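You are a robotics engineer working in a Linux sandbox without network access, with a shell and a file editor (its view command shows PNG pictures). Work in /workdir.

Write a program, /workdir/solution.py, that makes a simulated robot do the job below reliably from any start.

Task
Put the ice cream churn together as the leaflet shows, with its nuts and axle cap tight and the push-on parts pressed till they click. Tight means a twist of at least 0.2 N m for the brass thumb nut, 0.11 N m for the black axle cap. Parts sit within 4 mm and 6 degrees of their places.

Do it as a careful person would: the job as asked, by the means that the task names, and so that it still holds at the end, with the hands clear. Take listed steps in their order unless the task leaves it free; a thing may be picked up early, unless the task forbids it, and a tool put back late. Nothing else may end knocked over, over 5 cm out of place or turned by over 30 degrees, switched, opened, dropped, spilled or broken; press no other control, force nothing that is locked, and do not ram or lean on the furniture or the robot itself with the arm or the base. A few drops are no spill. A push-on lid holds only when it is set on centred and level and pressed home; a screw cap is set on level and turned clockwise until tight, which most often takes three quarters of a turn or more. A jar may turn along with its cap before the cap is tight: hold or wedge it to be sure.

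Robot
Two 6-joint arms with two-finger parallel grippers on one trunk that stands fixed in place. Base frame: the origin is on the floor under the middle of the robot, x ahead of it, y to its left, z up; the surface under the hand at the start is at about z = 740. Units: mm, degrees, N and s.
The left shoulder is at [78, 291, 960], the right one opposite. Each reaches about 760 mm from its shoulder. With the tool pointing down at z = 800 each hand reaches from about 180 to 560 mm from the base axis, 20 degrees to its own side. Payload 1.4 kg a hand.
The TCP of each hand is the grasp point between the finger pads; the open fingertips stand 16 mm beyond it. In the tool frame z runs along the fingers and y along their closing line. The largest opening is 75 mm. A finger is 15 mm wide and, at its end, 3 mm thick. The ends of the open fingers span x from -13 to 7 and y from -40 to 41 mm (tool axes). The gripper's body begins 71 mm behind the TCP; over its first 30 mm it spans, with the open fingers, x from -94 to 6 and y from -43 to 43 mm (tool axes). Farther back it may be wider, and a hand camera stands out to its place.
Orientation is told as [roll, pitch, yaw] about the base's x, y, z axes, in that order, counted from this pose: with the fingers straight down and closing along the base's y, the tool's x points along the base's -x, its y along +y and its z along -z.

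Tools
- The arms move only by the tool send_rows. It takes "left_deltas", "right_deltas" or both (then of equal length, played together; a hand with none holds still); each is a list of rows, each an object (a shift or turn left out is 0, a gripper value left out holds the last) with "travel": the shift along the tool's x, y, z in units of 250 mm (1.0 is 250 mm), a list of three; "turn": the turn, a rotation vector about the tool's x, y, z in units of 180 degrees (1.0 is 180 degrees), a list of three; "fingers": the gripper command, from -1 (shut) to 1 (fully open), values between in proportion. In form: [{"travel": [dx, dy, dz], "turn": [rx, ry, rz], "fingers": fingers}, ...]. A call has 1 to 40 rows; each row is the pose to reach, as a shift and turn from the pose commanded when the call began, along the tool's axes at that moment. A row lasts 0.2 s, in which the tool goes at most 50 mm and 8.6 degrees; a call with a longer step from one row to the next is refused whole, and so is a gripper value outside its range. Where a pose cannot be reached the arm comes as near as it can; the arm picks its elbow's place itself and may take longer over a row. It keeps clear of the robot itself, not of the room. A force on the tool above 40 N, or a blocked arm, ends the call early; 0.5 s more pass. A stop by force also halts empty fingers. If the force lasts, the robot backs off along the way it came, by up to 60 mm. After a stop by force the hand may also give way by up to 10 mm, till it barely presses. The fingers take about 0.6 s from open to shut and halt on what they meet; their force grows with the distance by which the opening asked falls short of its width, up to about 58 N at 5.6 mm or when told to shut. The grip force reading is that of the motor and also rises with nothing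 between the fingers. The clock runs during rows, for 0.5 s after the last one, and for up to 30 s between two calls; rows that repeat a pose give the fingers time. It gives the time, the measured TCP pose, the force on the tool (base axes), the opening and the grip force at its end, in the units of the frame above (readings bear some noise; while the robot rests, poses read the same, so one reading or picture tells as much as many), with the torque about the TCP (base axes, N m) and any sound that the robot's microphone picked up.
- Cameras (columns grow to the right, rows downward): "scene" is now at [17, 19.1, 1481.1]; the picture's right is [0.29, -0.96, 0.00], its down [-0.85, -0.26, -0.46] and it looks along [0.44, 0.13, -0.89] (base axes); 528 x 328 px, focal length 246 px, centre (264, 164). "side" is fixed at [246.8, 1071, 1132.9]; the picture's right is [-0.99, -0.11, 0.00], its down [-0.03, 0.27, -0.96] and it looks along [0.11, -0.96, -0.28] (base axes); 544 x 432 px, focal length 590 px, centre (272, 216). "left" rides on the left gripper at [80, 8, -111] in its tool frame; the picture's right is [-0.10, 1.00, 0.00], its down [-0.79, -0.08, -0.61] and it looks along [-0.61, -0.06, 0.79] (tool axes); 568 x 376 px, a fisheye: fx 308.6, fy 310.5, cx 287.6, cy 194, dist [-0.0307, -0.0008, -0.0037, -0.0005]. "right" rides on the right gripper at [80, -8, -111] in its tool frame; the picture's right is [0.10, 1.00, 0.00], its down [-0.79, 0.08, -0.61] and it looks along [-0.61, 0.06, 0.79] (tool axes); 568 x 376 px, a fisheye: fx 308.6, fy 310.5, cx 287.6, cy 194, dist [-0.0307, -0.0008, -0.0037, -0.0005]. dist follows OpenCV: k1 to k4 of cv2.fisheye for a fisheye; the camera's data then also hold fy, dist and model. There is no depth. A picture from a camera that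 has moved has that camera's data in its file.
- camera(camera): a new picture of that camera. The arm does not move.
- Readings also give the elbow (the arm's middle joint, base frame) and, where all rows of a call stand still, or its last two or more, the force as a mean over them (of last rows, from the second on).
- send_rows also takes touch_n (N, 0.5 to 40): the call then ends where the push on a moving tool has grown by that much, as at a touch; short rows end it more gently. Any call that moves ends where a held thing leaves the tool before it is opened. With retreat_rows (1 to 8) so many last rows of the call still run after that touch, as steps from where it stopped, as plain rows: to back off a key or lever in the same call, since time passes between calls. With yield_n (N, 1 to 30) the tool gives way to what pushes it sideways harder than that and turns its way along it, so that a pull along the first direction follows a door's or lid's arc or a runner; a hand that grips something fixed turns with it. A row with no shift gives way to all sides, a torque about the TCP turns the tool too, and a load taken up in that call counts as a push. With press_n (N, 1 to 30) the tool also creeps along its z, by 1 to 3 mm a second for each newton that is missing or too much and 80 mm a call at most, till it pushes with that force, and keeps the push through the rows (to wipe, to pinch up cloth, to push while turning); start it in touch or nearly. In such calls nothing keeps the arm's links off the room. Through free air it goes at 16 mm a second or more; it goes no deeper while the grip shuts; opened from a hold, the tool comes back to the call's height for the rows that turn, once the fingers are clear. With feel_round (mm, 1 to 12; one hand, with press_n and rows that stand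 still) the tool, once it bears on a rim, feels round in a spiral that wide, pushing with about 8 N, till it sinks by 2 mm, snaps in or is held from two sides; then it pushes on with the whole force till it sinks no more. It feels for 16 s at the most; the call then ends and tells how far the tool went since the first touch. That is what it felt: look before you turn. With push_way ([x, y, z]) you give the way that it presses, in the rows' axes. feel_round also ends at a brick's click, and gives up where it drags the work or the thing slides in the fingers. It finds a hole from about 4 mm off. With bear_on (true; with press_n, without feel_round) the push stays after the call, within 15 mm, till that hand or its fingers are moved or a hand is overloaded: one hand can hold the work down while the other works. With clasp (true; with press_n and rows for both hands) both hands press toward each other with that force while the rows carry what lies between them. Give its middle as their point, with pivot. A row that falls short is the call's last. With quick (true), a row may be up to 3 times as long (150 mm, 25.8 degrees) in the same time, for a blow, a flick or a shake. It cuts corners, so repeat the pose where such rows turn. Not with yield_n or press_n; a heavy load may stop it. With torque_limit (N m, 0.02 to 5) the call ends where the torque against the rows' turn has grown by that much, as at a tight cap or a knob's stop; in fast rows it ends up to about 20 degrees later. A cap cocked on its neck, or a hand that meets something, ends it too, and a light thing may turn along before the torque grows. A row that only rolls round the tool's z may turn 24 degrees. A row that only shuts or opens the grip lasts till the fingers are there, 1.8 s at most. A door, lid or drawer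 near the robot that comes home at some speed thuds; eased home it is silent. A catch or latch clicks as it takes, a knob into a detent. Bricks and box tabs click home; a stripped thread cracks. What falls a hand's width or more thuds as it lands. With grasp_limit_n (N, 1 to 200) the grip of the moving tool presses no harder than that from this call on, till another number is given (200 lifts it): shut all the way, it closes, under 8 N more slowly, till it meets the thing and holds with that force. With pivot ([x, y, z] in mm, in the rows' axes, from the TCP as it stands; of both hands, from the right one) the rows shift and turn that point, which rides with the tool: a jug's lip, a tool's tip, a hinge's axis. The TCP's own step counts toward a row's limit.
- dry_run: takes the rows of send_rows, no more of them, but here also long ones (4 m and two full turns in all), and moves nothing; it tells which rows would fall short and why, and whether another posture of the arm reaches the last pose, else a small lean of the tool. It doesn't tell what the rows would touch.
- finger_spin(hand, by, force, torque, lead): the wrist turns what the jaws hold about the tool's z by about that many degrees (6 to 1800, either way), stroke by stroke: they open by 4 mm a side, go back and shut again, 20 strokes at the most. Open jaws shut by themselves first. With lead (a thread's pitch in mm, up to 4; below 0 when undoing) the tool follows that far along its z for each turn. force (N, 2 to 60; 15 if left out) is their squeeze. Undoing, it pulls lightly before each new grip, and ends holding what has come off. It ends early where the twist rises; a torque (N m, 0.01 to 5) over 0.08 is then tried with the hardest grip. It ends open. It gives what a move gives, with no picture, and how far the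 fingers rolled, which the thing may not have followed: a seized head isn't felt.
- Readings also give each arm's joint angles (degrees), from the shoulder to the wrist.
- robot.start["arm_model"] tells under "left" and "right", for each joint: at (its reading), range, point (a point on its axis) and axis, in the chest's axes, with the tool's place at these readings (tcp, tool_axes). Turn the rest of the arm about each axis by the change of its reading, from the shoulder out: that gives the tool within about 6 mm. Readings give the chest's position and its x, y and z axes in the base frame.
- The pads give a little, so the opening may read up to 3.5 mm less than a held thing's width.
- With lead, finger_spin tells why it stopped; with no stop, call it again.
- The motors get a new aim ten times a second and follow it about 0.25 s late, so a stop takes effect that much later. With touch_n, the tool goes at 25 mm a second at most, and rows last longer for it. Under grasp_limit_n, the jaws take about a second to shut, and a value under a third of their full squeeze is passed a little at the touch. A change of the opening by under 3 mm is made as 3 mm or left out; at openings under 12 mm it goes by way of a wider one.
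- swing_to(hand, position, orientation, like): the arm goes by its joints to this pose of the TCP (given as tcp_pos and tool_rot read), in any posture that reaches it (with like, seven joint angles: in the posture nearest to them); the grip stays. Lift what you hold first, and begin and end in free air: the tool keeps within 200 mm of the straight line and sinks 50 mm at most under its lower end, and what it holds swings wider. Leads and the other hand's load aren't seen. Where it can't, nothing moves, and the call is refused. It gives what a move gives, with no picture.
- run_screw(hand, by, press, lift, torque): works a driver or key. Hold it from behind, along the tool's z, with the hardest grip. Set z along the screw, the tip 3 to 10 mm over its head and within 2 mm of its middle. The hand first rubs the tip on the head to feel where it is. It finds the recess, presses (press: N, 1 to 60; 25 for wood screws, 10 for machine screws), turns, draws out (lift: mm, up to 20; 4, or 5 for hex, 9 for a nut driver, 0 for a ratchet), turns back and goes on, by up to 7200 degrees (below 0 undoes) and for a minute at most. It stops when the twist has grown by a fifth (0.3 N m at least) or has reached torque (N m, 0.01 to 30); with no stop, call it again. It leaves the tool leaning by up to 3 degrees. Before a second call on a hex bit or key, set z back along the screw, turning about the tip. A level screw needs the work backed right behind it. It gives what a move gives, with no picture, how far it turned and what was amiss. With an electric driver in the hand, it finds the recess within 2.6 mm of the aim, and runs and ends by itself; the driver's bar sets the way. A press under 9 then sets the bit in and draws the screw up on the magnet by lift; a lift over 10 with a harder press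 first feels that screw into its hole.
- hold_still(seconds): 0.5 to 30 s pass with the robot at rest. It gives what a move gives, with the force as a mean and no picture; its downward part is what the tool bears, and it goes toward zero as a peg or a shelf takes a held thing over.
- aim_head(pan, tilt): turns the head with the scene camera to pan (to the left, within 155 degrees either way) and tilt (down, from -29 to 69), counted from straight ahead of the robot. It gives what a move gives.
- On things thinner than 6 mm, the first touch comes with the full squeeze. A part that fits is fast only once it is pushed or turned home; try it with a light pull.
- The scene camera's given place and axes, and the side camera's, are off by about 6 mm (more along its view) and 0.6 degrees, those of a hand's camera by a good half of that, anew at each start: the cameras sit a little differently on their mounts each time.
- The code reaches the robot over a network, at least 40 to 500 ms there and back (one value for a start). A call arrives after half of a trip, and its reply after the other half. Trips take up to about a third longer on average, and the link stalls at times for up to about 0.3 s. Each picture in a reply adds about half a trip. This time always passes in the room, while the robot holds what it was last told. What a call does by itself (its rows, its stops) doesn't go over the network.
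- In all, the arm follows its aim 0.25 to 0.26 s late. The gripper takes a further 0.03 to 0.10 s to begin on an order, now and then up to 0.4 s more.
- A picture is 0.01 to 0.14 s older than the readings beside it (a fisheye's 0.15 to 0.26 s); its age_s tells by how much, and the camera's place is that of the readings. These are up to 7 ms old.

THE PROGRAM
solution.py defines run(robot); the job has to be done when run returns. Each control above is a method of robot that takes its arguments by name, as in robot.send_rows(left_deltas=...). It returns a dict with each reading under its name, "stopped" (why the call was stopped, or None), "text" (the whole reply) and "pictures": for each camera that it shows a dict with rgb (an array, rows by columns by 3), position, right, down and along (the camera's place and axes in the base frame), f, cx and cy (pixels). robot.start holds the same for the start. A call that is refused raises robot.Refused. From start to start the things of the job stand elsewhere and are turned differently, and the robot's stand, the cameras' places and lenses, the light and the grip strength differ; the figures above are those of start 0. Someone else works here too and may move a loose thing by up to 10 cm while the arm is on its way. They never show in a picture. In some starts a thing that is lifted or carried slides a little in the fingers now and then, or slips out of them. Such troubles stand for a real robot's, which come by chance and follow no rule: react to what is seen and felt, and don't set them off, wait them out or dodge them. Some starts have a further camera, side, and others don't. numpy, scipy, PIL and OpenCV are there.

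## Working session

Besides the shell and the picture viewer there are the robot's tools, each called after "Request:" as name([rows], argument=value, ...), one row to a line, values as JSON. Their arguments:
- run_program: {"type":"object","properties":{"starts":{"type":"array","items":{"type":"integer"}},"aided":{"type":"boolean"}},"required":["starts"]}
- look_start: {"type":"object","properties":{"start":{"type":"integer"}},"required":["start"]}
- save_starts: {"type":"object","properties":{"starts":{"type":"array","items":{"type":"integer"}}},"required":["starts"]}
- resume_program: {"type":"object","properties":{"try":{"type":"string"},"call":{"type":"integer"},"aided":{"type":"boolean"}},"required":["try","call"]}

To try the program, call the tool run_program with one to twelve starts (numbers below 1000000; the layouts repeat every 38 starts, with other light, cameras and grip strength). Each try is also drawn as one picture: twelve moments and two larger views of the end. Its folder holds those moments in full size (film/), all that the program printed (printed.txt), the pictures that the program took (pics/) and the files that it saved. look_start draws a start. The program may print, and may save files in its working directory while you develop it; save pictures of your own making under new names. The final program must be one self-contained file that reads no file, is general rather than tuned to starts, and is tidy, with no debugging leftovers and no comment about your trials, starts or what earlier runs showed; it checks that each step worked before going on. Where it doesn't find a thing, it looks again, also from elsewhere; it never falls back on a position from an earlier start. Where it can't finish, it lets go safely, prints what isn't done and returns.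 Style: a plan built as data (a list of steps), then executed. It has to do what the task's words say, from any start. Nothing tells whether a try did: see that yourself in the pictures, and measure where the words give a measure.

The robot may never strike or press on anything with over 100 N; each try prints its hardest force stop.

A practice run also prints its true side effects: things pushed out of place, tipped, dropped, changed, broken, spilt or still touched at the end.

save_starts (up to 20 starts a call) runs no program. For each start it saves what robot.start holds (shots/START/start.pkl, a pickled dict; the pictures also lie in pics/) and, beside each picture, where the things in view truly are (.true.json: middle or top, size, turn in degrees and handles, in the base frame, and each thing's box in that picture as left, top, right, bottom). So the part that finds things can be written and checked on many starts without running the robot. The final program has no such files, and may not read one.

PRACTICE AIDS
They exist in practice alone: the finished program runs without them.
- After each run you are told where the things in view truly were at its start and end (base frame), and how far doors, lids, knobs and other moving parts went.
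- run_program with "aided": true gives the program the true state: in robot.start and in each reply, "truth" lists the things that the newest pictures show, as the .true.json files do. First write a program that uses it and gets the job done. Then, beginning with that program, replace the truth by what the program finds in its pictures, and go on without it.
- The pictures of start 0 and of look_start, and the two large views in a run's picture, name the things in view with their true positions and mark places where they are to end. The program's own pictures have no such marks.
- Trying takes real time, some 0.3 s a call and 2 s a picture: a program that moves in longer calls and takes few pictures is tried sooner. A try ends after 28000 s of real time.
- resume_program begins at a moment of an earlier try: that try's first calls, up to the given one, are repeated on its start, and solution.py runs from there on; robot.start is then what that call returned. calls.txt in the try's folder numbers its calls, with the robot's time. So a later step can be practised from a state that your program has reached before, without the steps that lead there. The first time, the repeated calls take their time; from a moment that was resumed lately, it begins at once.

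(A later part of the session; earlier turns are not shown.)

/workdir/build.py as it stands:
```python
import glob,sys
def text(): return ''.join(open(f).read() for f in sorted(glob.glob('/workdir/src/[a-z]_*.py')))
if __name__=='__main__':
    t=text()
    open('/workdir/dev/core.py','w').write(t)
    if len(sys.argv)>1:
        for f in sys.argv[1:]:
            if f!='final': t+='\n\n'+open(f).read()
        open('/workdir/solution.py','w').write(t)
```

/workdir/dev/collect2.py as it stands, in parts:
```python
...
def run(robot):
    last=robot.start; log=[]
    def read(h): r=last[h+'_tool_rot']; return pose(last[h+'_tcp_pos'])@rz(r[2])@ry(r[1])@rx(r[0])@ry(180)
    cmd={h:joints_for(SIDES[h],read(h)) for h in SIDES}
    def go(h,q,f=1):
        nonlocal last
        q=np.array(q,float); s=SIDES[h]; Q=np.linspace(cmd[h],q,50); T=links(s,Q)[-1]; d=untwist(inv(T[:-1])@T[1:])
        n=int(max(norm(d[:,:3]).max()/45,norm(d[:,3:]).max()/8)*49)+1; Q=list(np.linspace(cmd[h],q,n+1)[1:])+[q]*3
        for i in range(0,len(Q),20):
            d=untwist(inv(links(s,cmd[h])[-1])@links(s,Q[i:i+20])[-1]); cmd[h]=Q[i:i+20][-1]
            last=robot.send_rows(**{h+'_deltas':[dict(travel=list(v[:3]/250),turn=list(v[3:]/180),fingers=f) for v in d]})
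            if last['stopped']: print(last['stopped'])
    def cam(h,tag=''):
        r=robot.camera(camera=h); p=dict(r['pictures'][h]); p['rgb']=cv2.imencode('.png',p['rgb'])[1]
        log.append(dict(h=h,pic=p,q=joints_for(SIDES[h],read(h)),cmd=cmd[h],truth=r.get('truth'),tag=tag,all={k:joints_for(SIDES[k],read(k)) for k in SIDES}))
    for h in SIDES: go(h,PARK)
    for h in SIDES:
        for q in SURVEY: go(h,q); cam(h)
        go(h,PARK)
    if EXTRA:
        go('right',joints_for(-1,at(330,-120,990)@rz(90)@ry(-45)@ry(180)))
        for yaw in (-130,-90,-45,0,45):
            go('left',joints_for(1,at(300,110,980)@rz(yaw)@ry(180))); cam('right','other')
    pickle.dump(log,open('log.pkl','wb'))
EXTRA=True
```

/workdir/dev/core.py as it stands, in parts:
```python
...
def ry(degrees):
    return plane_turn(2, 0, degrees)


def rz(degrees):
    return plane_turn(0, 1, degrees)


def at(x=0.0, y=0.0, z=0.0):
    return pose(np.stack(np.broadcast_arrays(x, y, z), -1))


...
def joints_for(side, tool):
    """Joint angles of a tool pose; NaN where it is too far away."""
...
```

View /workdir/v/a.png

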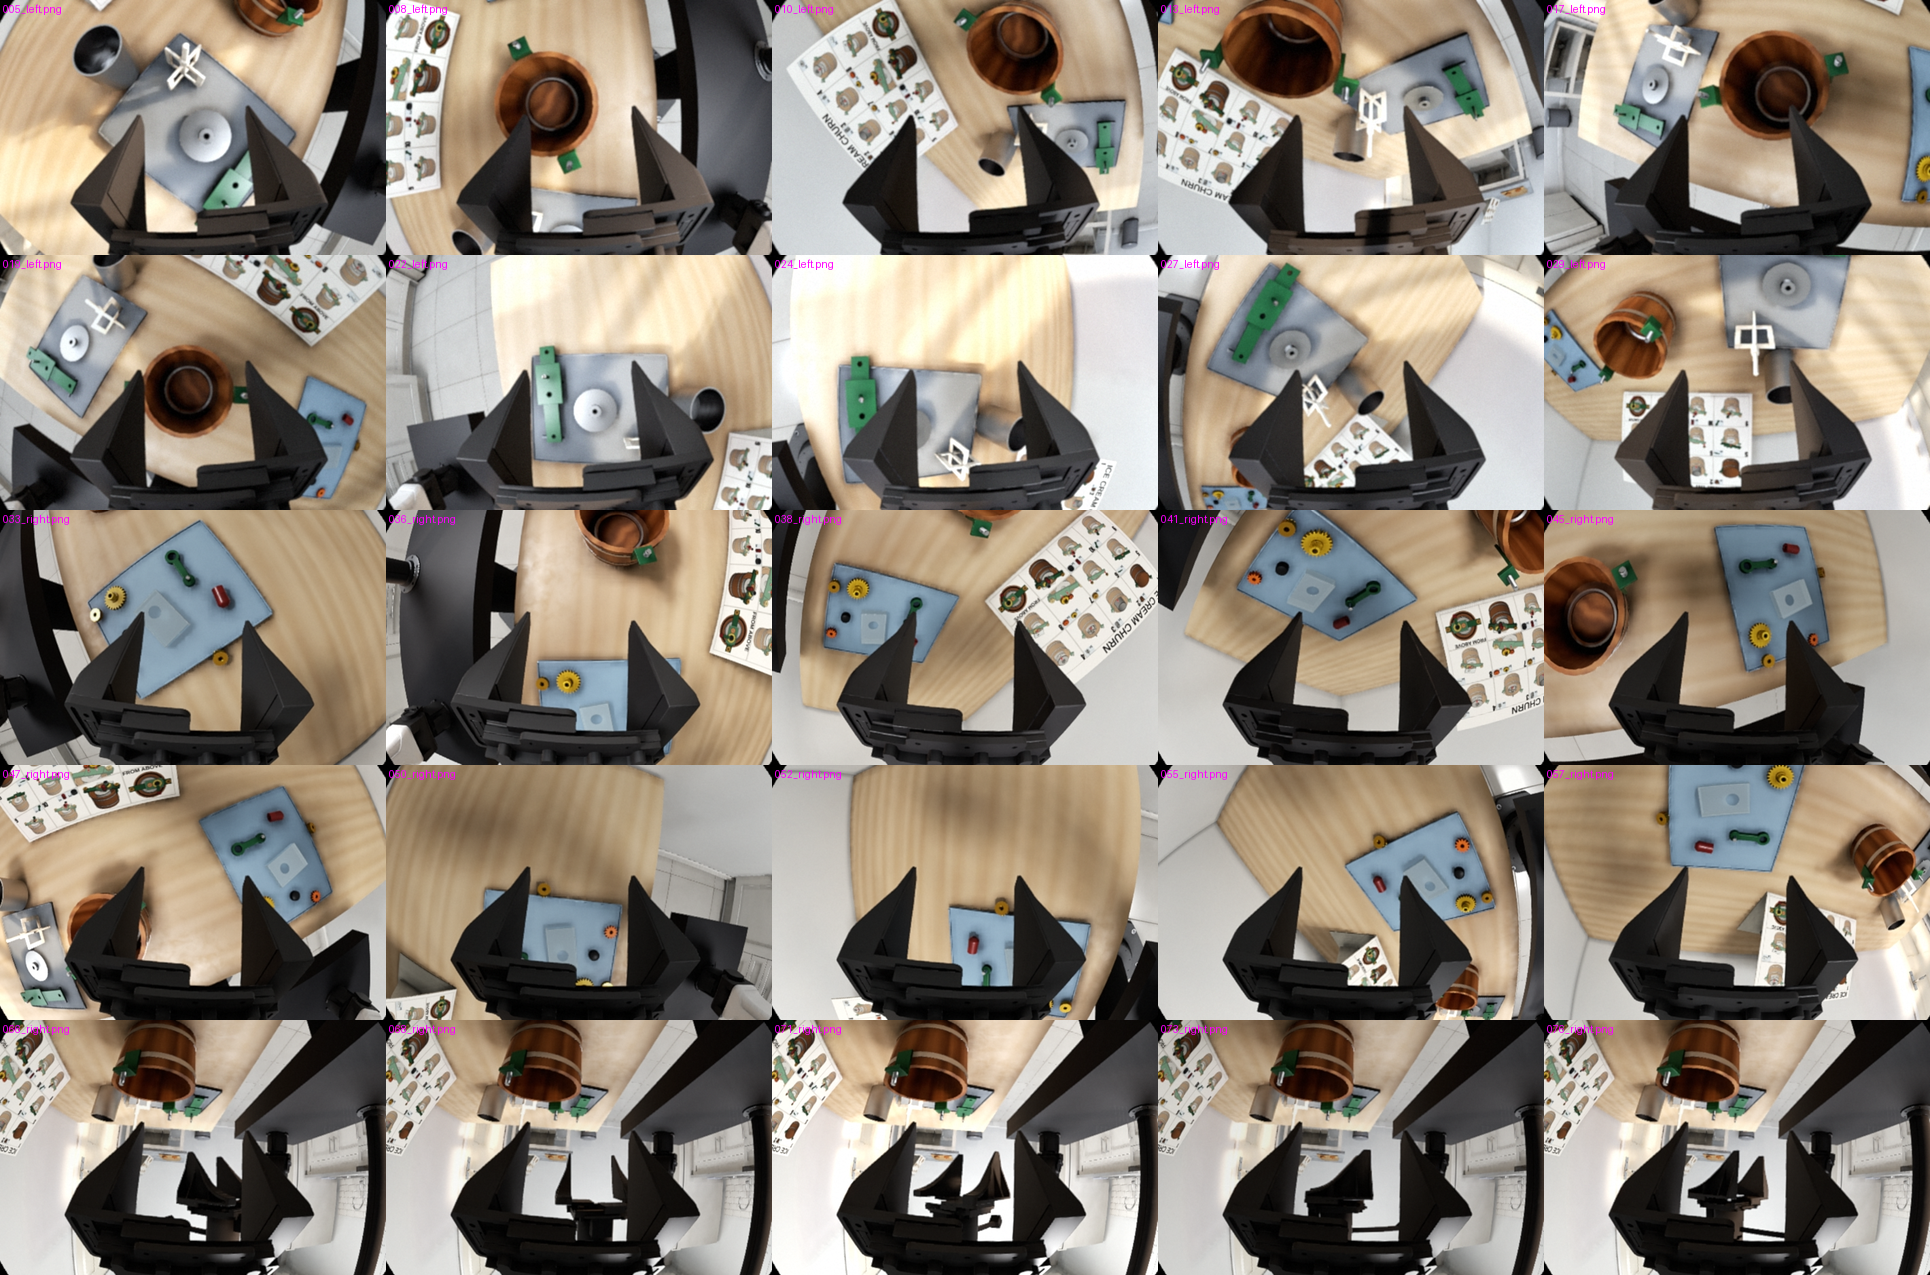

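View /workdir/v/b.png

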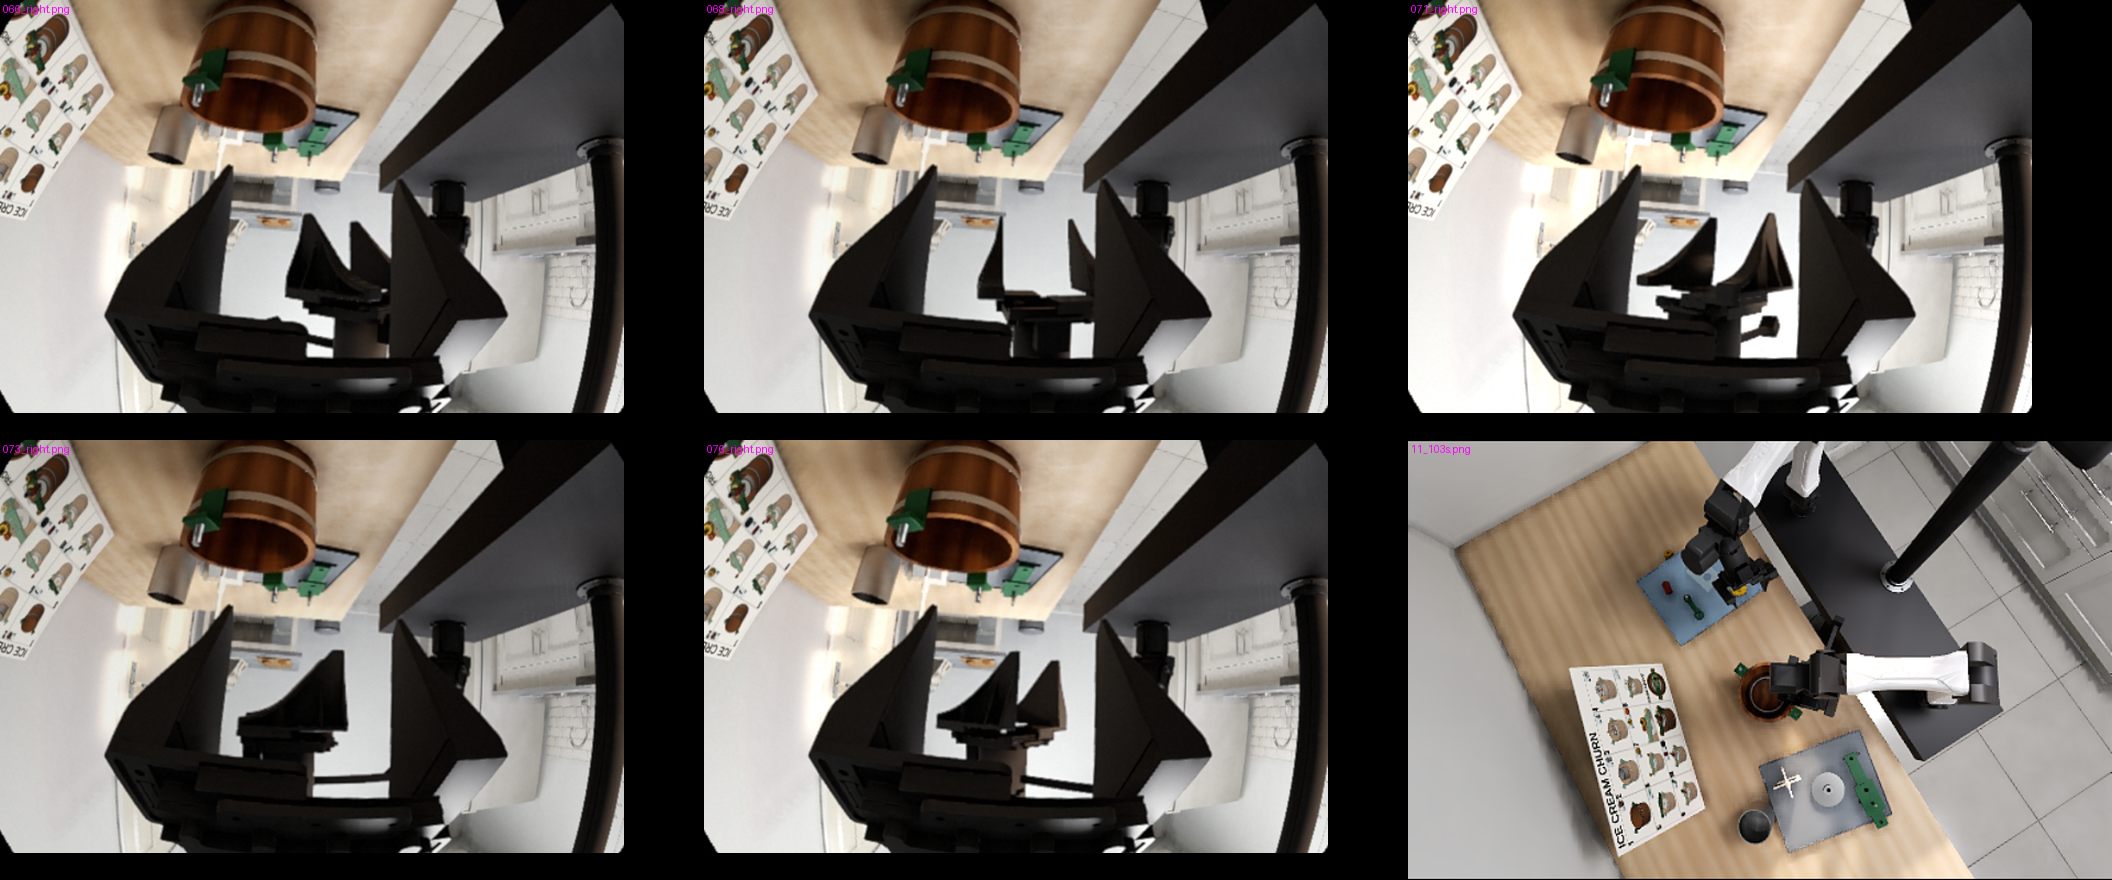

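View /workdir/runs/011_start39/film.png

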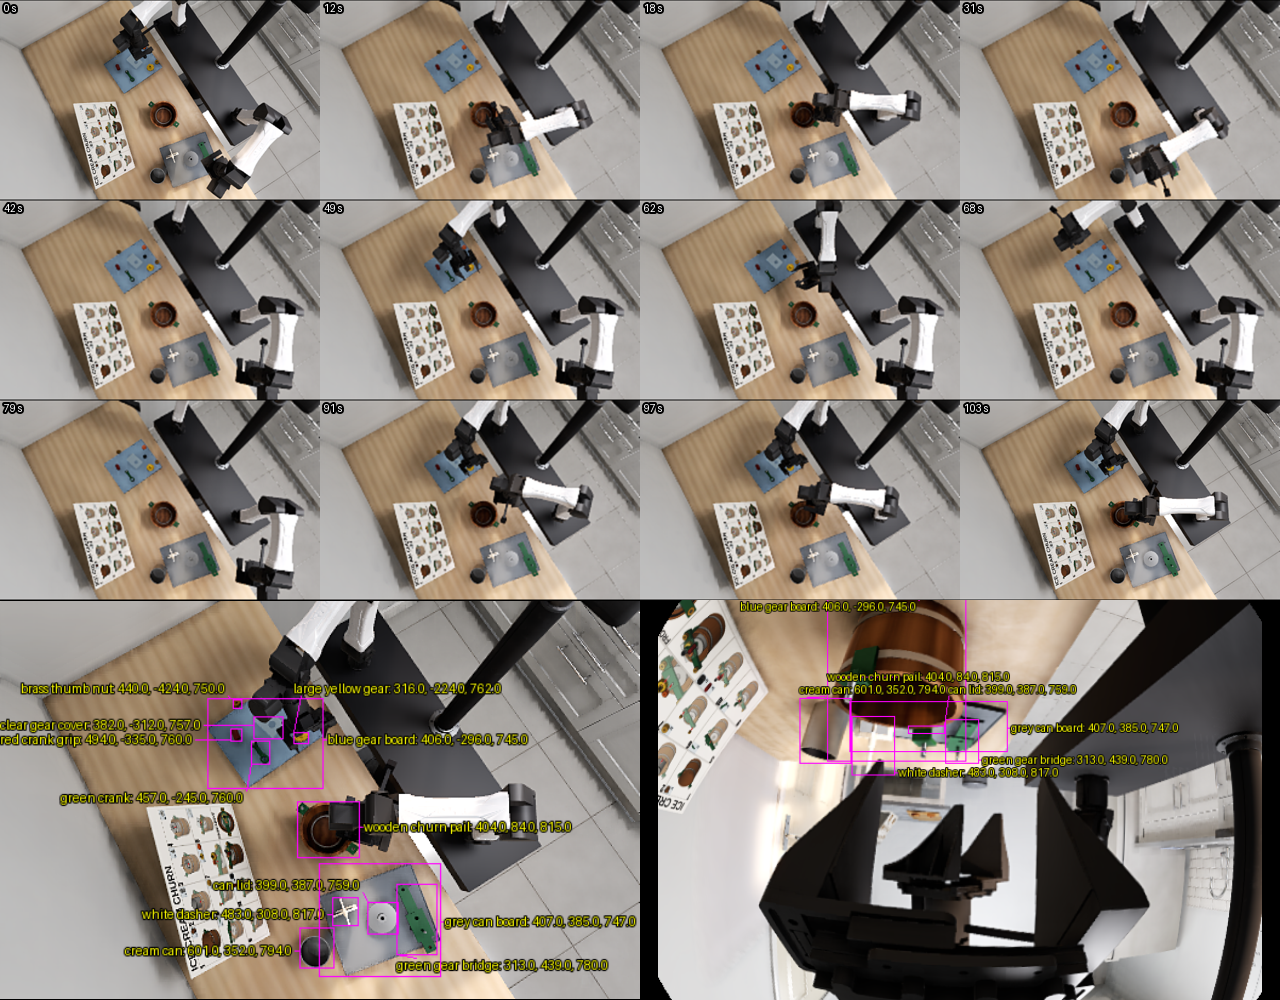

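```bash
cd /workdir && python3 - <<'E'
s=open('dev/collect2.py').read()
s=s.replace("at(330,-120,990)@rz(90)@ry(-45)","at(330,-50,990)@rz(80)@ry(-70)").replace("at(300,110,980)@rz(yaw)","at(320,130,960)@rz(yaw)").replace("(-130,-90,-45,0,45)","(-90,0,80)")
s=s.replace("if EXTRA:","if robot.start['truth'][0]['centre'][1]>200:")
open('dev/collect2.py','w').write(s)
E
python3 build.py dev/collect2.py; cd dev; python3 -c "
from core import *
print(joints_for(-1,at(330,-50,990)@rz(80)@ry(-70)@ry(180)), joints_for(1,at(320,130,960)@rz([-90,0,80])@ry(180)))"
```

```text
[ 24.31673766 -10.46495533 135.43336067  -2.12197265  39.09297347
 -26.61399696] [[ 39.45700791  14.25004949  93.05124951  72.698701    90.
  -50.54299209]
 [ 29.21437998  16.81489382  89.76650466  73.41860152  90.
   29.21437998]
 [ 25.32717953   5.40549344 103.47884543  71.11566114  90.
  105.32717953]]
```

Request:
run_program(starts=[40,41,42,43,44,45,46,47,48,49,50,51], aided=true)

```text
start 40: the program ran to its end; ended at 93 s after 46 calls; force stops 0; side effects: none; picture: runs/012_start40/film.png
truly, at the start (base frame, mm): wooden churn pail middle [449.0, 106.0, 815.0], turned -16.0 degrees; cream can middle [545.0, 486.0, 798.0], turned -85.0 degrees; white dasher middle [610.0, 276.0, 809.0], turned -115.0 degrees; can lid middle [442.0, 477.0, 759.0], turned 3.0 degrees; green gear bridge middle [361.0, 411.0, 780.0], turned -85.0 degrees; large yellow gear middle [420.0, -107.0, 762.0], turned -90.0 degrees; brass thumb nut middle [313.0, -104.0, 755.0], turned 140.0 degrees; brass thumb nut middle [419.0, -44.0, 750.0], turned 21.0 degrees; small orange gear middle [328.0, -278.0, 753.0], turned -111.0 degrees; clear gear cover middle [423.0, -206.0, 757.0], turned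 -90.0 degrees; green crank middle [500.0, -128.0, 760.0], turned 0.0 degrees; black axle cap middle [349.0, -229.0, 756.0], turned -85.0 degrees; red crank grip middle [511.0, -231.0, 760.0], turned -108.0 degrees; blue gear board middle [445.0, -175.0, 745.0], turned -90.0 degrees; grey can board middle [461.0, 419.0, 747.0], turned -85.0 degrees
truly, at the end (base frame, mm): wooden churn pail middle [449.0, 106.0, 815.0], turned -16.0 degrees; cream can middle [545.0, 486.0, 798.0], turned -85.0 degrees; white dasher middle [610.0, 276.0, 809.0], turned -115.0 degrees; can lid middle [442.0, 477.0, 759.0], turned 3.0 degrees; green gear bridge middle [361.0, 411.0, 780.0], turned -85.0 degrees; large yellow gear middle [420.0, -107.0, 762.0], turned -90.0 degrees; brass thumb nut middle [313.0, -104.0, 755.0], turned 140.0 degrees; brass thumb nut middle [419.0, -44.0, 750.0], turned 21.0 degrees; small orange gear middle [328.0, -278.0, 753.0], turned -111.0 degrees; clear gear cover middle [423.0, -206.0, 757.0], turned -90.0 degrees; green crank middle [500.0, -128.0, 760.0], turned 0.0 degrees; black axle cap middle [349.0, -229.0, 756.0], turned -85.0 degrees; red crank grip middle [511.0, -231.0, 760.0], turned -108.0 degrees; grey can board middle [461.0, 419.0, 747.0], turned -85.0 degrees

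start 41: the program ran to its end; ended at 78 s after 46 calls; force stops 0; side effects: none; picture: runs/012_start41/film.png
truly, at the start (base frame, mm): wooden churn pail middle [520.0, 18.0, 815.0], turned 21.0 degrees; cream can middle [522.0, 391.0, 798.0], turned -90.0 degrees; white dasher middle [683.0, 308.0, 809.0], turned 73.0 degrees; can lid middle [406.0, 286.0, 759.0], turned 93.0 degrees; green gear bridge middle [289.0, 232.0, 776.0], turned -81.0 degrees; large yellow gear middle [379.0, -186.0, 762.0], turned -33.0 degrees; brass thumb nut middle [285.0, -306.0, 750.0], turned -108.0 degrees; brass thumb nut middle [456.0, -176.0, 755.0], turned -76.0 degrees; small orange gear middle [324.0, -244.0, 753.0], turned 10.0 degrees; clear gear cover middle [423.0, -306.0, 757.0], turned -90.0 degrees; green crank middle [500.0, -261.0, 760.0], turned -12.0 degrees; black axle cap middle [504.0, -351.0, 756.0], turned -109.0 degrees; red crank grip middle [527.0, -139.0, 756.0], turned 61.0 degrees; blue gear board middle [445.0, -275.0, 745.0], turned -90.0 degrees; grey can board middle [431.0, 331.0, 747.0], turned -90.0 degrees
truly, at the end (base frame, mm): wooden churn pail middle [520.0, 18.0, 815.0], turned 21.0 degrees; cream can middle [522.0, 391.0, 798.0], turned -90.0 degrees; white dasher middle [683.0, 308.0, 809.0], turned 73.0 degrees; can lid middle [406.0, 286.0, 759.0], turned 93.0 degrees; green gear bridge middle [289.0, 232.0, 776.0], turned -81.0 degrees; large yellow gear middle [379.0, -186.0, 762.0], turned -33.0 degrees; brass thumb nut middle [285.0, -306.0, 750.0], turned -108.0 degrees; brass thumb nut middle [456.0, -176.0, 755.0], turned -76.0 degrees; small orange gear middle [324.0, -244.0, 753.0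], turned 10.0 degrees; clear gear cover middle [423.0, -306.0, 757.0], turned -90.0 degrees; green crank middle [500.0, -261.0, 760.0], turned -12.0 degrees; black axle cap middle [504.0, -351.0, 756.0], turned -109.0 degrees; red crank grip middle [527.0, -139.0, 756.0], turned 61.0 degrees; grey can board middle [431.0, 331.0, 747.0], turned -90.0 degrees; blue gear board middle [445.0, -275.0, 745.0], turned -90.0 degrees

start 42: the program ran to its end; ended at 80 s after 46 calls; force stops 0; side effects: none; picture: runs/012_start42/film.png
truly, at the start (base frame, mm): wooden churn pail middle [525.0, 164.0, 815.0], turned -7.0 degrees; cream can middle [624.0, 487.0, 798.0], turned -92.0 degrees; white dasher middle [778.0, 451.0, 809.0], turned 123.0 degrees; can lid middle [569.0, 359.0, 759.0], turned -9.0 degrees; green gear bridge middle [434.0, 473.0, 777.0], turned 174.0 degrees; large yellow gear middle [526.0, -39.0, 762.0], turned 103.0 degrees; brass thumb nut middle [455.0, -188.0, 755.0], turned 172.0 degrees; brass thumb nut middle [458.0, -38.0, 755.0], turned 131.0 degrees; small orange gear middle [438.0, -250.0, 753.0], turned 85.0 degrees; clear gear cover middle [530.0, -161.0, 757.0], turned -77.0 degrees; green crank middle [587.0, -68.0, 760.0], turned 13.0 degrees; black axle cap middle [447.0, -92.0, 756.0], turned -124.0 degrees; red crank grip middle [647.0, -10.0, 759.0], turned -45.0 degrees; grey can board middle [532.0, 430.0, 747.0], turned -92.0 degrees
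truly, at the end (base frame, mm): wooden churn pail middle [525.0, 164.0, 815.0], turned -7.0 degrees; cream can middle [624.0, 487.0, 798.0], turned -92.0 degrees; white dasher middle [778.0, 451.0, 809.0], turned 123.0 degrees; can lid middle [569.0, 359.0, 759.0], turned -9.0 degrees; green gear bridge middle [434.0, 473.0, 777.0], turned 174.0 degrees; large yellow gear middle [526.0, -39.0, 762.0], turned 103.0 degrees; brass thumb nut middle [455.0, -188.0, 755.0], turned 172.0 degrees; brass thumb nut middle [458.0, -38.0, 755.0], turned 131.0 degrees; small orange gear middle [438.0, -250.0, 753.0], turned 85.0 degrees; clear gear cover middle [530.0, -161.0, 757.0], turned -77.0 degrees; green crank middle [587.0, -68.0, 760.0], turned 13.0 degrees; black axle cap middle [447.0, -92.0, 756.0], turned -124.0 degrees; red crank grip middle [647.0, -10.0, 759.0], turned -45.0 degrees; grey can board middle [532.0, 430.0, 747.0], turned -92.0 degrees

start 43: the program ran to its end; ended at 76 s after 46 calls; force stops 0; side effects: none; picture: runs/012_start43/film.png
truly, at the start (base frame, mm): wooden churn pail middle [401.0, 103.0, 815.0], turned -115.0 degrees; cream can middle [466.0, 512.0, 798.0], turned -81.0 degrees; white dasher middle [558.0, 309.0, 809.0], turned -52.0 degrees; can lid middle [379.0, 438.0, 759.0], turned -81.0 degrees; green gear bridge middle [279.0, 376.0, 779.0], turned -78.0 degrees; large yellow gear middle [277.0, -248.0, 762.0], turned 67.0 degrees; brass thumb nut middle [243.0, -150.0, 755.0], turned -151.0 degrees; brass thumb nut middle [293.0, -168.0, 755.0], turned 169.0 degrees; small orange gear middle [415.0, -244.0, 753.0], turned 49.0 degrees; clear gear cover middle [354.0, -239.0, 757.0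], turned -92.0 degrees; green crank middle [434.0, -164.0, 760.0], turned -2.0 degrees; black axle cap middle [431.0, -298.0, 756.0], turned 80.0 degrees; red crank grip middle [584.0, -58.0, 751.0], turned 73.0 degrees; blue gear board middle [377.0, -209.0, 745.0], turned -92.0 degrees; grey can board middle [387.0, 439.0, 747.0], turned -81.0 degrees
truly, at the end (base frame, mm): wooden churn pail middle [401.0, 103.0, 815.0], turned -115.0 degrees; cream can middle [466.0, 512.0, 798.0], turned -81.0 degrees; white dasher middle [558.0, 309.0, 809.0], turned -52.0 degrees; can lid middle [379.0, 438.0, 759.0], turned -81.0 degrees; green gear bridge middle [279.0, 376.0, 779.0], turned -78.0 degrees; large yellow gear middle [277.0, -248.0, 762.0], turned 67.0 degrees; brass thumb nut middle [243.0, -150.0, 755.0], turned -151.0 degrees; brass thumb nut middle [293.0, -168.0, 755.0], turned 169.0 degrees; small orange gear middle [415.0, -244.0, 753.0], turned 49.0 degrees; clear gear cover middle [354.0, -239.0, 757.0], turned -92.0 degrees; green crank middle [434.0, -164.0, 760.0], turned -2.0 degrees; black axle cap middle [431.0, -298.0, 756.0], turned 80.0 degrees; red crank grip middle [584.0, -58.0, 751.0], turned 73.0 degrees; grey can board middle [387.0, 439.0, 747.0], turned -81.0 degrees; blue gear board middle [377.0, -209.0, 745.0], turned -92.0 degrees

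start 44: the program ran to its end; ended at 77 s after 46 calls; force stops 0; side effects: none; picture: runs/012_start44/film.png
truly, at the start (base frame, mm): wooden churn pail middle [397.0, 111.0, 815.0], turned 31.0 degrees; cream can middle [487.0, 473.0, 799.0], turned 98.0 degrees; white dasher middle [467.0, 353.0, 817.0], turned 8.0 degrees; can lid middle [369.0, 408.0, 759.0], turned -95.0 degrees; green gear bridge middle [220.0, 482.0, 774.0], turned -80.0 degrees; large yellow gear middle [309.0, -181.0, 762.0], turned -86.0 degrees; brass thumb nut middle [448.0, -339.0, 755.0], turned 156.0 degrees; brass thumb nut middle [211.0, -263.0, 755.0], turned -141.0 degrees; small orange gear middle [243.0, -319.0, 753.0], turned -86.0 degrees; clear gear cover middle [319.0, -280.0, 757.0], turned -86.0 degrees; green crank middle [397.0, -156.0, 760.0], turned -99.0 degrees; black axle cap middle [398.0, -303.0, 756.0], turned -86.0 degrees; red crank grip middle [538.0, -99.0, 751.0], turned 22.0 degrees; blue gear board middle [339.0, -247.0, 745.0], turned -86.0 degrees; grey can board middle [377.0, 408.0, 747.0], turned -95.0 degrees
truly, at the end (base frame, mm): wooden churn pail middle [397.0, 111.0, 815.0], turned 31.0 degrees; cream can middle [487.0, 473.0, 799.0], turned 98.0 degrees; white dasher middle [467.0, 353.0, 817.0], turned 8.0 degrees; can lid middle [369.0, 408.0, 759.0], turned -95.0 degrees; green gear bridge middle [220.0, 482.0, 774.0], turned -80.0 degrees; large yellow gear middle [309.0, -181.0, 762.0], turned -86.0 degrees; brass thumb nut middle [448.0, -339.0, 755.0], turned 156.0 degrees; brass thumb nut middle [211.0, -263.0, 755.0], turned -141.0 degrees; small orange gear middle [243.0, -319.0, 753.0],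 turned -86.0 degrees; clear gear cover middle [319.0, -280.0, 757.0], turned -86.0 degrees; green crank middle [397.0, -156.0, 760.0], turned -99.0 degrees; black axle cap middle [398.0, -303.0, 756.0], turned -86.0 degrees; red crank grip middle [538.0, -99.0, 751.0], turned 22.0 degrees; grey can board middle [377.0, 408.0, 747.0], turned -95.0 degrees; blue gear board middle [339.0, -247.0, 745.0], turned -86.0 degrees

start 45: the program ran to its end; ended at 79 s after 46 calls; force stops 0; side effects: none; picture: runs/012_start45/film.png
truly, at the start (base frame, mm): wooden churn pail middle [370.0, 183.0, 815.0], turned -79.0 degrees; cream can middle [535.0, 554.0, 798.0], turned -108.0 degrees; white dasher middle [506.0, 428.0, 817.0], turned 140.0 degrees; can lid middle [423.0, 527.0, 759.0], turned -108.0 degrees; green gear bridge middle [325.0, 597.0, 780.0], turned 73.0 degrees; large yellow gear middle [372.0, -86.0, 762.0], turned -95.0 degrees; brass thumb nut middle [236.0, 0.0, 747.0], turned -5.0 degrees; brass thumb nut middle [303.0, -40.0, 755.0], turned -140.0 degrees; small orange gear middle [283.0, -245.0, 753.0], turned -147.0 degrees; clear gear cover middle [367.0, -185.0, 757.0], turned -95.0 degrees; green crank middle [450.0, -114.0, 760.0], turned -5.0 degrees; black axle cap middle [441.0, -220.0, 756.0], turned -95.0 degrees; red crank grip middle [526.0, -121.0, 761.0], turned 174.0 degrees; blue gear board middle [391.0, -156.0, 745.0], turned -95.0 degrees; grey can board middle [431.0, 525.0, 747.0], turned -108.0 degrees
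truly, at the end (base frame, mm): wooden churn pail middle [370.0, 183.0, 815.0], turned -79.0 degrees; cream can middle [535.0, 554.0, 798.0], turned -108.0 degrees; white dasher middle [506.0, 428.0, 817.0], turned 140.0 degrees; can lid middle [423.0, 527.0, 759.0], turned -108.0 degrees; green gear bridge middle [325.0, 597.0, 780.0], turned 73.0 degrees; large yellow gear middle [372.0, -86.0, 762.0], turned -95.0 degrees; brass thumb nut middle [236.0, 0.0, 747.0], turned -5.0 degrees; brass thumb nut middle [303.0, -40.0, 755.0], turned -140.0 degrees; small orange gear middle [283.0, -245.0, 753.0], turned -147.0 degrees; clear gear cover middle [367.0, -185.0, 757.0], turned -95.0 degrees; green crank middle [450.0, -114.0, 760.0], turned -5.0 degrees; black axle cap middle [441.0, -220.0, 756.0], turned -95.0 degrees; red crank grip middle [526.0, -121.0, 761.0], turned 174.0 degrees; grey can board middle [431.0, 525.0, 747.0], turned -108.0 degrees

start 46: the program ran to its end; ended at 81 s after 46 calls; force stops 0; side effects: none; picture: runs/012_start46/film.png
truly, at the start (base frame, mm): wooden churn pail middle [494.0, 108.0, 815.0], turned 178.0 degrees; cream can middle [724.0, 468.0, 790.0], turned -33.0 degrees; white dasher middle [577.0, 276.0, 810.0], turned -96.0 degrees; can lid middle [472.0, 422.0, 759.0], turned -81.0 degrees; green gear bridge middle [381.0, 408.0, 780.0], turned -81.0 degrees; large yellow gear middle [443.0, -121.0, 762.0], turned -49.0 degrees; brass thumb nut middle [376.0, -146.0, 755.0], turned -81.0 degrees; brass thumb nut middle [386.0, -210.0, 755.0], turned -81.0 degrees; small orange gear middle [365.0, -281.0, 753.0], turned 134.0 degrees; clear gear cover middle [469.0, -233.0,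 757.0], turned -81.0 degrees; green crank middle [532.0, -144.0, 760.0], turned 9.0 degrees; black axle cap middle [550.0, -249.0, 756.0], turned -81.0 degrees; red crank grip middle [691.0, -113.0, 751.0], turned -9.0 degrees; blue gear board middle [486.0, -198.0, 745.0], turned -81.0 degrees; grey can board middle [480.0, 424.0, 747.0], turned -81.0 degrees
truly, at the end (base frame, mm): wooden churn pail middle [494.0, 108.0, 815.0], turned 178.0 degrees; cream can middle [724.0, 468.0, 790.0], turned -33.0 degrees; white dasher middle [577.0, 276.0, 810.0], turned -96.0 degrees; can lid middle [472.0, 422.0, 759.0], turned -81.0 degrees; green gear bridge middle [381.0, 408.0, 780.0], turned -81.0 degrees; large yellow gear middle [443.0, -121.0, 762.0], turned -49.0 degrees; brass thumb nut middle [376.0, -146.0, 755.0], turned -81.0 degrees; brass thumb nut middle [386.0, -210.0, 755.0], turned -81.0 degrees; small orange gear middle [365.0, -281.0, 753.0], turned 134.0 degrees; clear gear cover middle [469.0, -233.0, 757.0], turned -81.0 degrees; green crank middle [532.0, -144.0, 760.0], turned 9.0 degrees; black axle cap middle [550.0, -249.0, 756.0], turned -81.0 degrees; red crank grip middle [691.0, -113.0, 751.0], turned -9.0 degrees; grey can board middle [480.0, 424.0, 747.0], turned -81.0 degrees

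start 47: the program ran to its end; ended at 90 s after 46 calls; force stops 0; side effects: none; picture: runs/012_start47/film.png
truly, at the start (base frame, mm): wooden churn pail middle [540.0, 98.0, 815.0], turned -66.0 degrees; cream can middle [600.0, 459.0, 798.0], turned -99.0 degrees; white dasher middle [581.0, 341.0, 817.0], turned -99.0 degrees; can lid middle [493.0, 415.0, 759.0], turned -99.0 degrees; green gear bridge middle [365.0, 479.0, 777.0], turned -116.0 degrees; large yellow gear middle [449.0, -169.0, 762.0], turned -88.0 degrees; brass thumb nut middle [353.0, -135.0, 755.0], turned -10.0 degrees; brass thumb nut middle [348.0, -307.0, 755.0], turned -61.0 degrees; small orange gear middle [394.0, -180.0, 753.0], turned -83.0 degrees; clear gear cover middle [454.0, -268.0, 757.0], turned -88.0 degrees; green crank middle [529.0, -188.0, 760.0], turned 2.0 degrees; black axle cap middle [516.0, -295.0, 756.0], turned -12.0 degrees; red crank grip middle [594.0, -282.0, 760.0], turned 126.0 degrees; blue gear board middle [476.0, -236.0, 745.0], turned -88.0 degrees; grey can board middle [501.0, 414.0, 747.0], turned -99.0 degrees
truly, at the end (base frame, mm): wooden churn pail middle [540.0, 98.0, 815.0], turned -66.0 degrees; cream can middle [600.0, 459.0, 798.0], turned -99.0 degrees; white dasher middle [581.0, 341.0, 817.0], turned -99.0 degrees; can lid middle [493.0, 415.0, 759.0], turned -99.0 degrees; green gear bridge middle [365.0, 479.0, 777.0], turned -116.0 degrees; large yellow gear middle [449.0, -169.0, 762.0], turned -88.0 degrees; brass thumb nut middle [353.0, -135.0, 755.0], turned -10.0 degrees; brass thumb nut middle [348.0, -307.0, 755.0], turned -61.0 degrees; small orange gear middle [394.0, -180.0, 753.0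], turned -83.0 degrees; clear gear cover middle [454.0, -268.0, 757.0], turned -88.0 degrees; green crank middle [529.0, -188.0, 760.0], turned 2.0 degrees; black axle cap middle [516.0, -295.0, 756.0], turned -12.0 degrees; red crank grip middle [594.0, -282.0, 760.0], turned 126.0 degrees; grey can board middle [501.0, 414.0, 747.0], turned -99.0 degrees; blue gear board middle [476.0, -236.0, 745.0], turned -88.0 degrees

start 48: the program ran to its end; ended at 95 s after 46 calls; force stops 0; side effects: none; picture: runs/012_start48/film.png
truly, at the start (base frame, mm): wooden churn pail middle [484.0, 45.0, 815.0], turned -40.0 degrees; cream can middle [485.0, 445.0, 798.0], turned -90.0 degrees; white dasher middle [583.0, 443.0, 809.0], turned 92.0 degrees; can lid middle [329.0, 394.0, 759.0], turned 31.0 degrees; green gear bridge middle [264.0, 72.0, 765.0], turned 123.0 degrees; large yellow gear middle [386.0, -132.0, 762.0], turned 9.0 degrees; brass thumb nut middle [250.0, -94.0, 750.0], turned 99.0 degrees; brass thumb nut middle [295.0, -220.0, 755.0], turned -90.0 degrees; small orange gear middle [282.0, -318.0, 753.0], turned 19.0 degrees; clear gear cover middle [373.0, -256.0, 757.0], turned -90.0 degrees; green crank middle [450.0, -178.0, 760.0], turned 0.0 degrees; black axle cap middle [449.0, -262.0, 756.0], turned -45.0 degrees; red crank grip middle [584.0, -176.0, 752.0], turned -89.0 degrees; blue gear board middle [395.0, -225.0, 745.0], turned -90.0 degrees; grey can board middle [395.0, 385.0, 747.0], turned -90.0 degrees
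truly, at the end (base frame, mm): wooden churn pail middle [484.0, 45.0, 815.0], turned -40.0 degrees; cream can middle [485.0, 445.0, 798.0], turned -90.0 degrees; white dasher middle [583.0, 443.0, 809.0], turned 92.0 degrees; can lid middle [329.0, 394.0, 759.0], turned 31.0 degrees; green gear bridge middle [264.0, 72.0, 765.0], turned 123.0 degrees; large yellow gear middle [386.0, -132.0, 762.0], turned 9.0 degrees; brass thumb nut middle [250.0, -94.0, 750.0], turned 99.0 degrees; brass thumb nut middle [295.0, -220.0, 755.0], turned -90.0 degrees; small orange gear middle [282.0, -318.0, 753.0], turned 19.0 degrees; clear gear cover middle [373.0, -256.0, 757.0], turned -90.0 degrees; green crank middle [450.0, -178.0, 760.0], turned 0.0 degrees; black axle cap middle [449.0, -262.0, 756.0], turned -45.0 degrees; red crank grip middle [584.0, -176.0, 752.0], turned -89.0 degrees; grey can board middle [395.0, 385.0, 747.0], turned -90.0 degrees; blue gear board middle [395.0, -225.0, 745.0], turned -90.0 degrees

start 49: the program ran to its end; ended at 78 s after 46 calls; force stops 0; side effects: none; picture: runs/012_start49/film.png
truly, at the start (base frame, mm): wooden churn pail middle [409.0, 38.0, 815.0], turned 31.0 degrees; cream can middle [545.0, 472.0, 798.0], turned -80.0 degrees; white dasher middle [530.0, 227.0, 809.0], turned -87.0 degrees; can lid middle [459.0, 396.0, 759.0], turned -80.0 degrees; green gear bridge middle [346.0, 366.0, 780.0], turned 100.0 degrees; large yellow gear middle [398.0, -158.0, 762.0], turned -89.0 degrees; brass thumb nut middle [471.0, -329.0, 755.0], turned -20.0 degrees; brass thumb nut middle [291.0, -213.0, 755.0], turned 90.0 degrees; small orange gear middle [344.0, -322.0, 753.0], turned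 -111.0 degrees; clear gear cover middle [402.0, -257.0, 757.0], turned -89.0 degrees; green crank middle [478.0, -179.0, 760.0], turned 1.0 degrees; black axle cap middle [332.0, -265.0, 756.0], turned -163.0 degrees; red crank grip middle [613.0, -56.0, 751.0], turned 12.0 degrees; blue gear board middle [424.0, -226.0, 745.0], turned -89.0 degrees
truly, at the end (base frame, mm): wooden churn pail middle [409.0, 38.0, 815.0], turned 31.0 degrees; cream can middle [545.0, 472.0, 798.0], turned -80.0 degrees; white dasher middle [530.0, 227.0, 809.0], turned -87.0 degrees; can lid middle [459.0, 396.0, 759.0], turned -80.0 degrees; green gear bridge middle [346.0, 366.0, 780.0], turned 100.0 degrees; large yellow gear middle [398.0, -158.0, 762.0], turned -89.0 degrees; brass thumb nut middle [471.0, -329.0, 755.0], turned -20.0 degrees; brass thumb nut middle [291.0, -213.0, 755.0], turned 90.0 degrees; small orange gear middle [344.0, -322.0, 753.0], turned -111.0 degrees; clear gear cover middle [402.0, -257.0, 757.0], turned -89.0 degrees; green crank middle [478.0, -179.0, 760.0], turned 1.0 degrees; black axle cap middle [332.0, -265.0, 756.0], turned -163.0 degrees; red crank grip middle [613.0, -56.0, 751.0], turned 12.0 degrees; grey can board middle [467.0, 398.0, 747.0], turned -80.0 degrees; blue gear board middle [424.0, -226.0, 745.0], turned -89.0 degrees

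start 50: the program ran to its end; ended at 76 s after 46 calls; force stops 0; side effects: none; picture: runs/012_start50/film.png
truly, at the start (base frame, mm): wooden churn pail middle [526.0, 42.0, 815.0], turned -49.0 degrees; cream can middle [515.0, 391.0, 798.0], turned -88.0 degrees; white dasher middle [656.0, 286.0, 809.0], turned -105.0 degrees; can lid middle [419.0, 328.0, 759.0], turned -88.0 degrees; green gear bridge middle [327.0, 325.0, 780.0], turned -88.0 degrees; large yellow gear middle [366.0, -202.0, 762.0], turned 169.0 degrees; brass thumb nut middle [285.0, -254.0, 750.0], turned 159.0 degrees; brass thumb nut middle [401.0, -350.0, 755.0], turned -138.0 degrees; small orange gear middle [358.0, -299.0, 753.0], turned 165.0 degrees; clear gear cover middle [498.0, -360.0, 757.0], turned -179.0 degrees; green crank middle [500.0, -228.0, 760.0], turned 0.0 degrees; black axle cap middle [573.0, -372.0, 756.0], turned -13.0 degrees; red crank grip middle [648.0, -167.0, 751.0], turned 103.0 degrees; blue gear board middle [445.0, -275.0, 745.0], turned -90.0 degrees; grey can board middle [427.0, 328.0, 747.0], turned -88.0 degrees
truly, at the end (base frame, mm): wooden churn pail middle [526.0, 42.0, 815.0], turned -49.0 degrees; cream can middle [515.0, 391.0, 798.0], turned -88.0 degrees; white dasher middle [656.0, 286.0, 809.0], turned -105.0 degrees; can lid middle [419.0, 328.0, 759.0], turned -88.0 degrees; green gear bridge middle [327.0, 325.0, 780.0], turned -88.0 degrees; large yellow gear middle [366.0, -202.0, 762.0], turned 169.0 degrees; brass thumb nut middle [285.0, -254.0, 750.0], turned 159.0 degrees; brass thumb nut middle [401.0, -350.0, 755.0], turned -138.0 degrees; small orange gear middle [358.0, -299.0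, 753.0], turned 165.0 degrees; clear gear cover middle [498.0, -360.0, 757.0], turned -179.0 degrees; green crank middle [500.0, -228.0, 760.0], turned 0.0 degrees; black axle cap middle [573.0, -372.0, 756.0], turned -13.0 degrees; red crank grip middle [648.0, -167.0, 751.0], turned 103.0 degrees; grey can board middle [427.0, 328.0, 747.0], turned -88.0 degrees; blue gear board middle [445.0, -275.0, 745.0], turned -90.0 degrees

start 51: the program ran to its end; ended at 82 s after 46 calls; force stops 0; side effects: none; picture: runs/012_start51/film.png
truly, at the start (base frame, mm): wooden churn pail middle [498.0, 196.0, 815.0], turned 142.0 degrees; cream can middle [551.0, 578.0, 798.0], turned -84.0 degrees; white dasher middle [565.0, 458.0, 817.0], turned -84.0 degrees; can lid middle [461.0, 507.0, 759.0], turned -84.0 degrees; green gear bridge middle [317.0, 535.0, 776.0], turned 70.0 degrees; large yellow gear middle [424.0, -49.0, 762.0], turned -93.0 degrees; brass thumb nut middle [285.0, -101.0, 750.0], turned -45.0 degrees; brass thumb nut middle [346.0, -108.0, 755.0], turned -93.0 degrees; small orange gear middle [342.0, -31.0, 753.0], turned -48.0 degrees; clear gear cover middle [422.0, -148.0, 757.0], turned -93.0 degrees; green crank middle [503.0, -52.0, 760.0], turned 30.0 degrees; black axle cap middle [494.0, -193.0, 756.0], turned 50.0 degrees; red crank grip middle [543.0, -217.0, 760.0], turned 105.0 degrees; grey can board middle [469.0, 508.0, 747.0], turned -84.0 degrees; blue gear board middle [446.0, -119.0, 745.0], turned -93.0 degrees
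truly, at the end (base frame, mm): wooden churn pail middle [498.0, 196.0, 815.0], turned 142.0 degrees; cream can middle [551.0, 578.0, 798.0], turned -84.0 degrees; white dasher middle [565.0, 458.0, 817.0], turned -84.0 degrees; can lid middle [461.0, 507.0, 759.0], turned -84.0 degrees; green gear bridge middle [317.0, 535.0, 776.0], turned 70.0 degrees; large yellow gear middle [424.0, -49.0, 762.0], turned -93.0 degrees; brass thumb nut middle [285.0, -101.0, 750.0], turned -45.0 degrees; brass thumb nut middle [346.0, -108.0, 755.0], turned -93.0 degrees; small orange gear middle [342.0, -31.0, 753.0], turned -48.0 degrees; clear gear cover middle [422.0, -148.0, 757.0], turned -93.0 degrees; green crank middle [503.0, -52.0, 760.0], turned 30.0 degrees; black axle cap middle [494.0, -193.0, 756.0], turned 50.0 degrees; red crank grip middle [543.0, -217.0, 760.0], turned 105.0 degrees; grey can board middle [469.0, 508.0, 747.0], turned -84.0 degrees
```

```bash
cd /workdir; ls -la --time-style=full-iso runs/012*/log.pkl runs/012*/pics/000_left.png | awk '{print $7,$9,$5}'
```

```text
06:28:58.968062833 runs/012_start40/log.pkl 5721510
00:00:00.000000000 runs/012_start40/pics/000_left.png 242982
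06:28:51.024063190 runs/012_start41/log.pkl 5946770
00:00:00.000000000 runs/012_start41/pics/000_left.png 275888
06:28:38.588063748 runs/012_start42/log.pkl 6216487
00:00:00.000000000 runs/012_start42/pics/000_left.png 255182
06:28:10.604065005 runs/012_start43/log.pkl 6148724
00:00:00.000000000 runs/012_start43/pics/000_left.png 313236
06:28:13.464064876 runs/012_start44/log.pkl 6335448
00:00:00.000000000 runs/012_start44/pics/000_left.png 343391
06:28:51.760063157 runs/012_start45/log.pkl 5973066
00:00:00.000000000 runs/012_start45/pics/000_left.png 279462
06:28:11.460064966 runs/012_start46/log.pkl 6223558
00:00:00.000000000 runs/012_start46/pics/000_left.png 284484
06:28:20.720064550 runs/012_start47/log.pkl 5858850
00:00:00.000000000 runs/012_start47/pics/000_left.png 260883
06:28:44.496063483 runs/012_start48/log.pkl 7108600
00:00:00.000000000 runs/012_start48/pics/000_left.png 366873
06:28:52.936063104 runs/012_start49/log.pkl 6377300
00:00:00.000000000 runs/012_start49/pics/000_left.png 344704
06:28:33.184063991 runs/012_start50/log.pkl 6333997
00:00:00.000000000 runs/012_start50/pics/000_left.png 278183
06:28:36.640063836 runs/012_start51/log.pkl 6748111
00:00:00.000000000 runs/012_start51/pics/000_left.png 345161
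```

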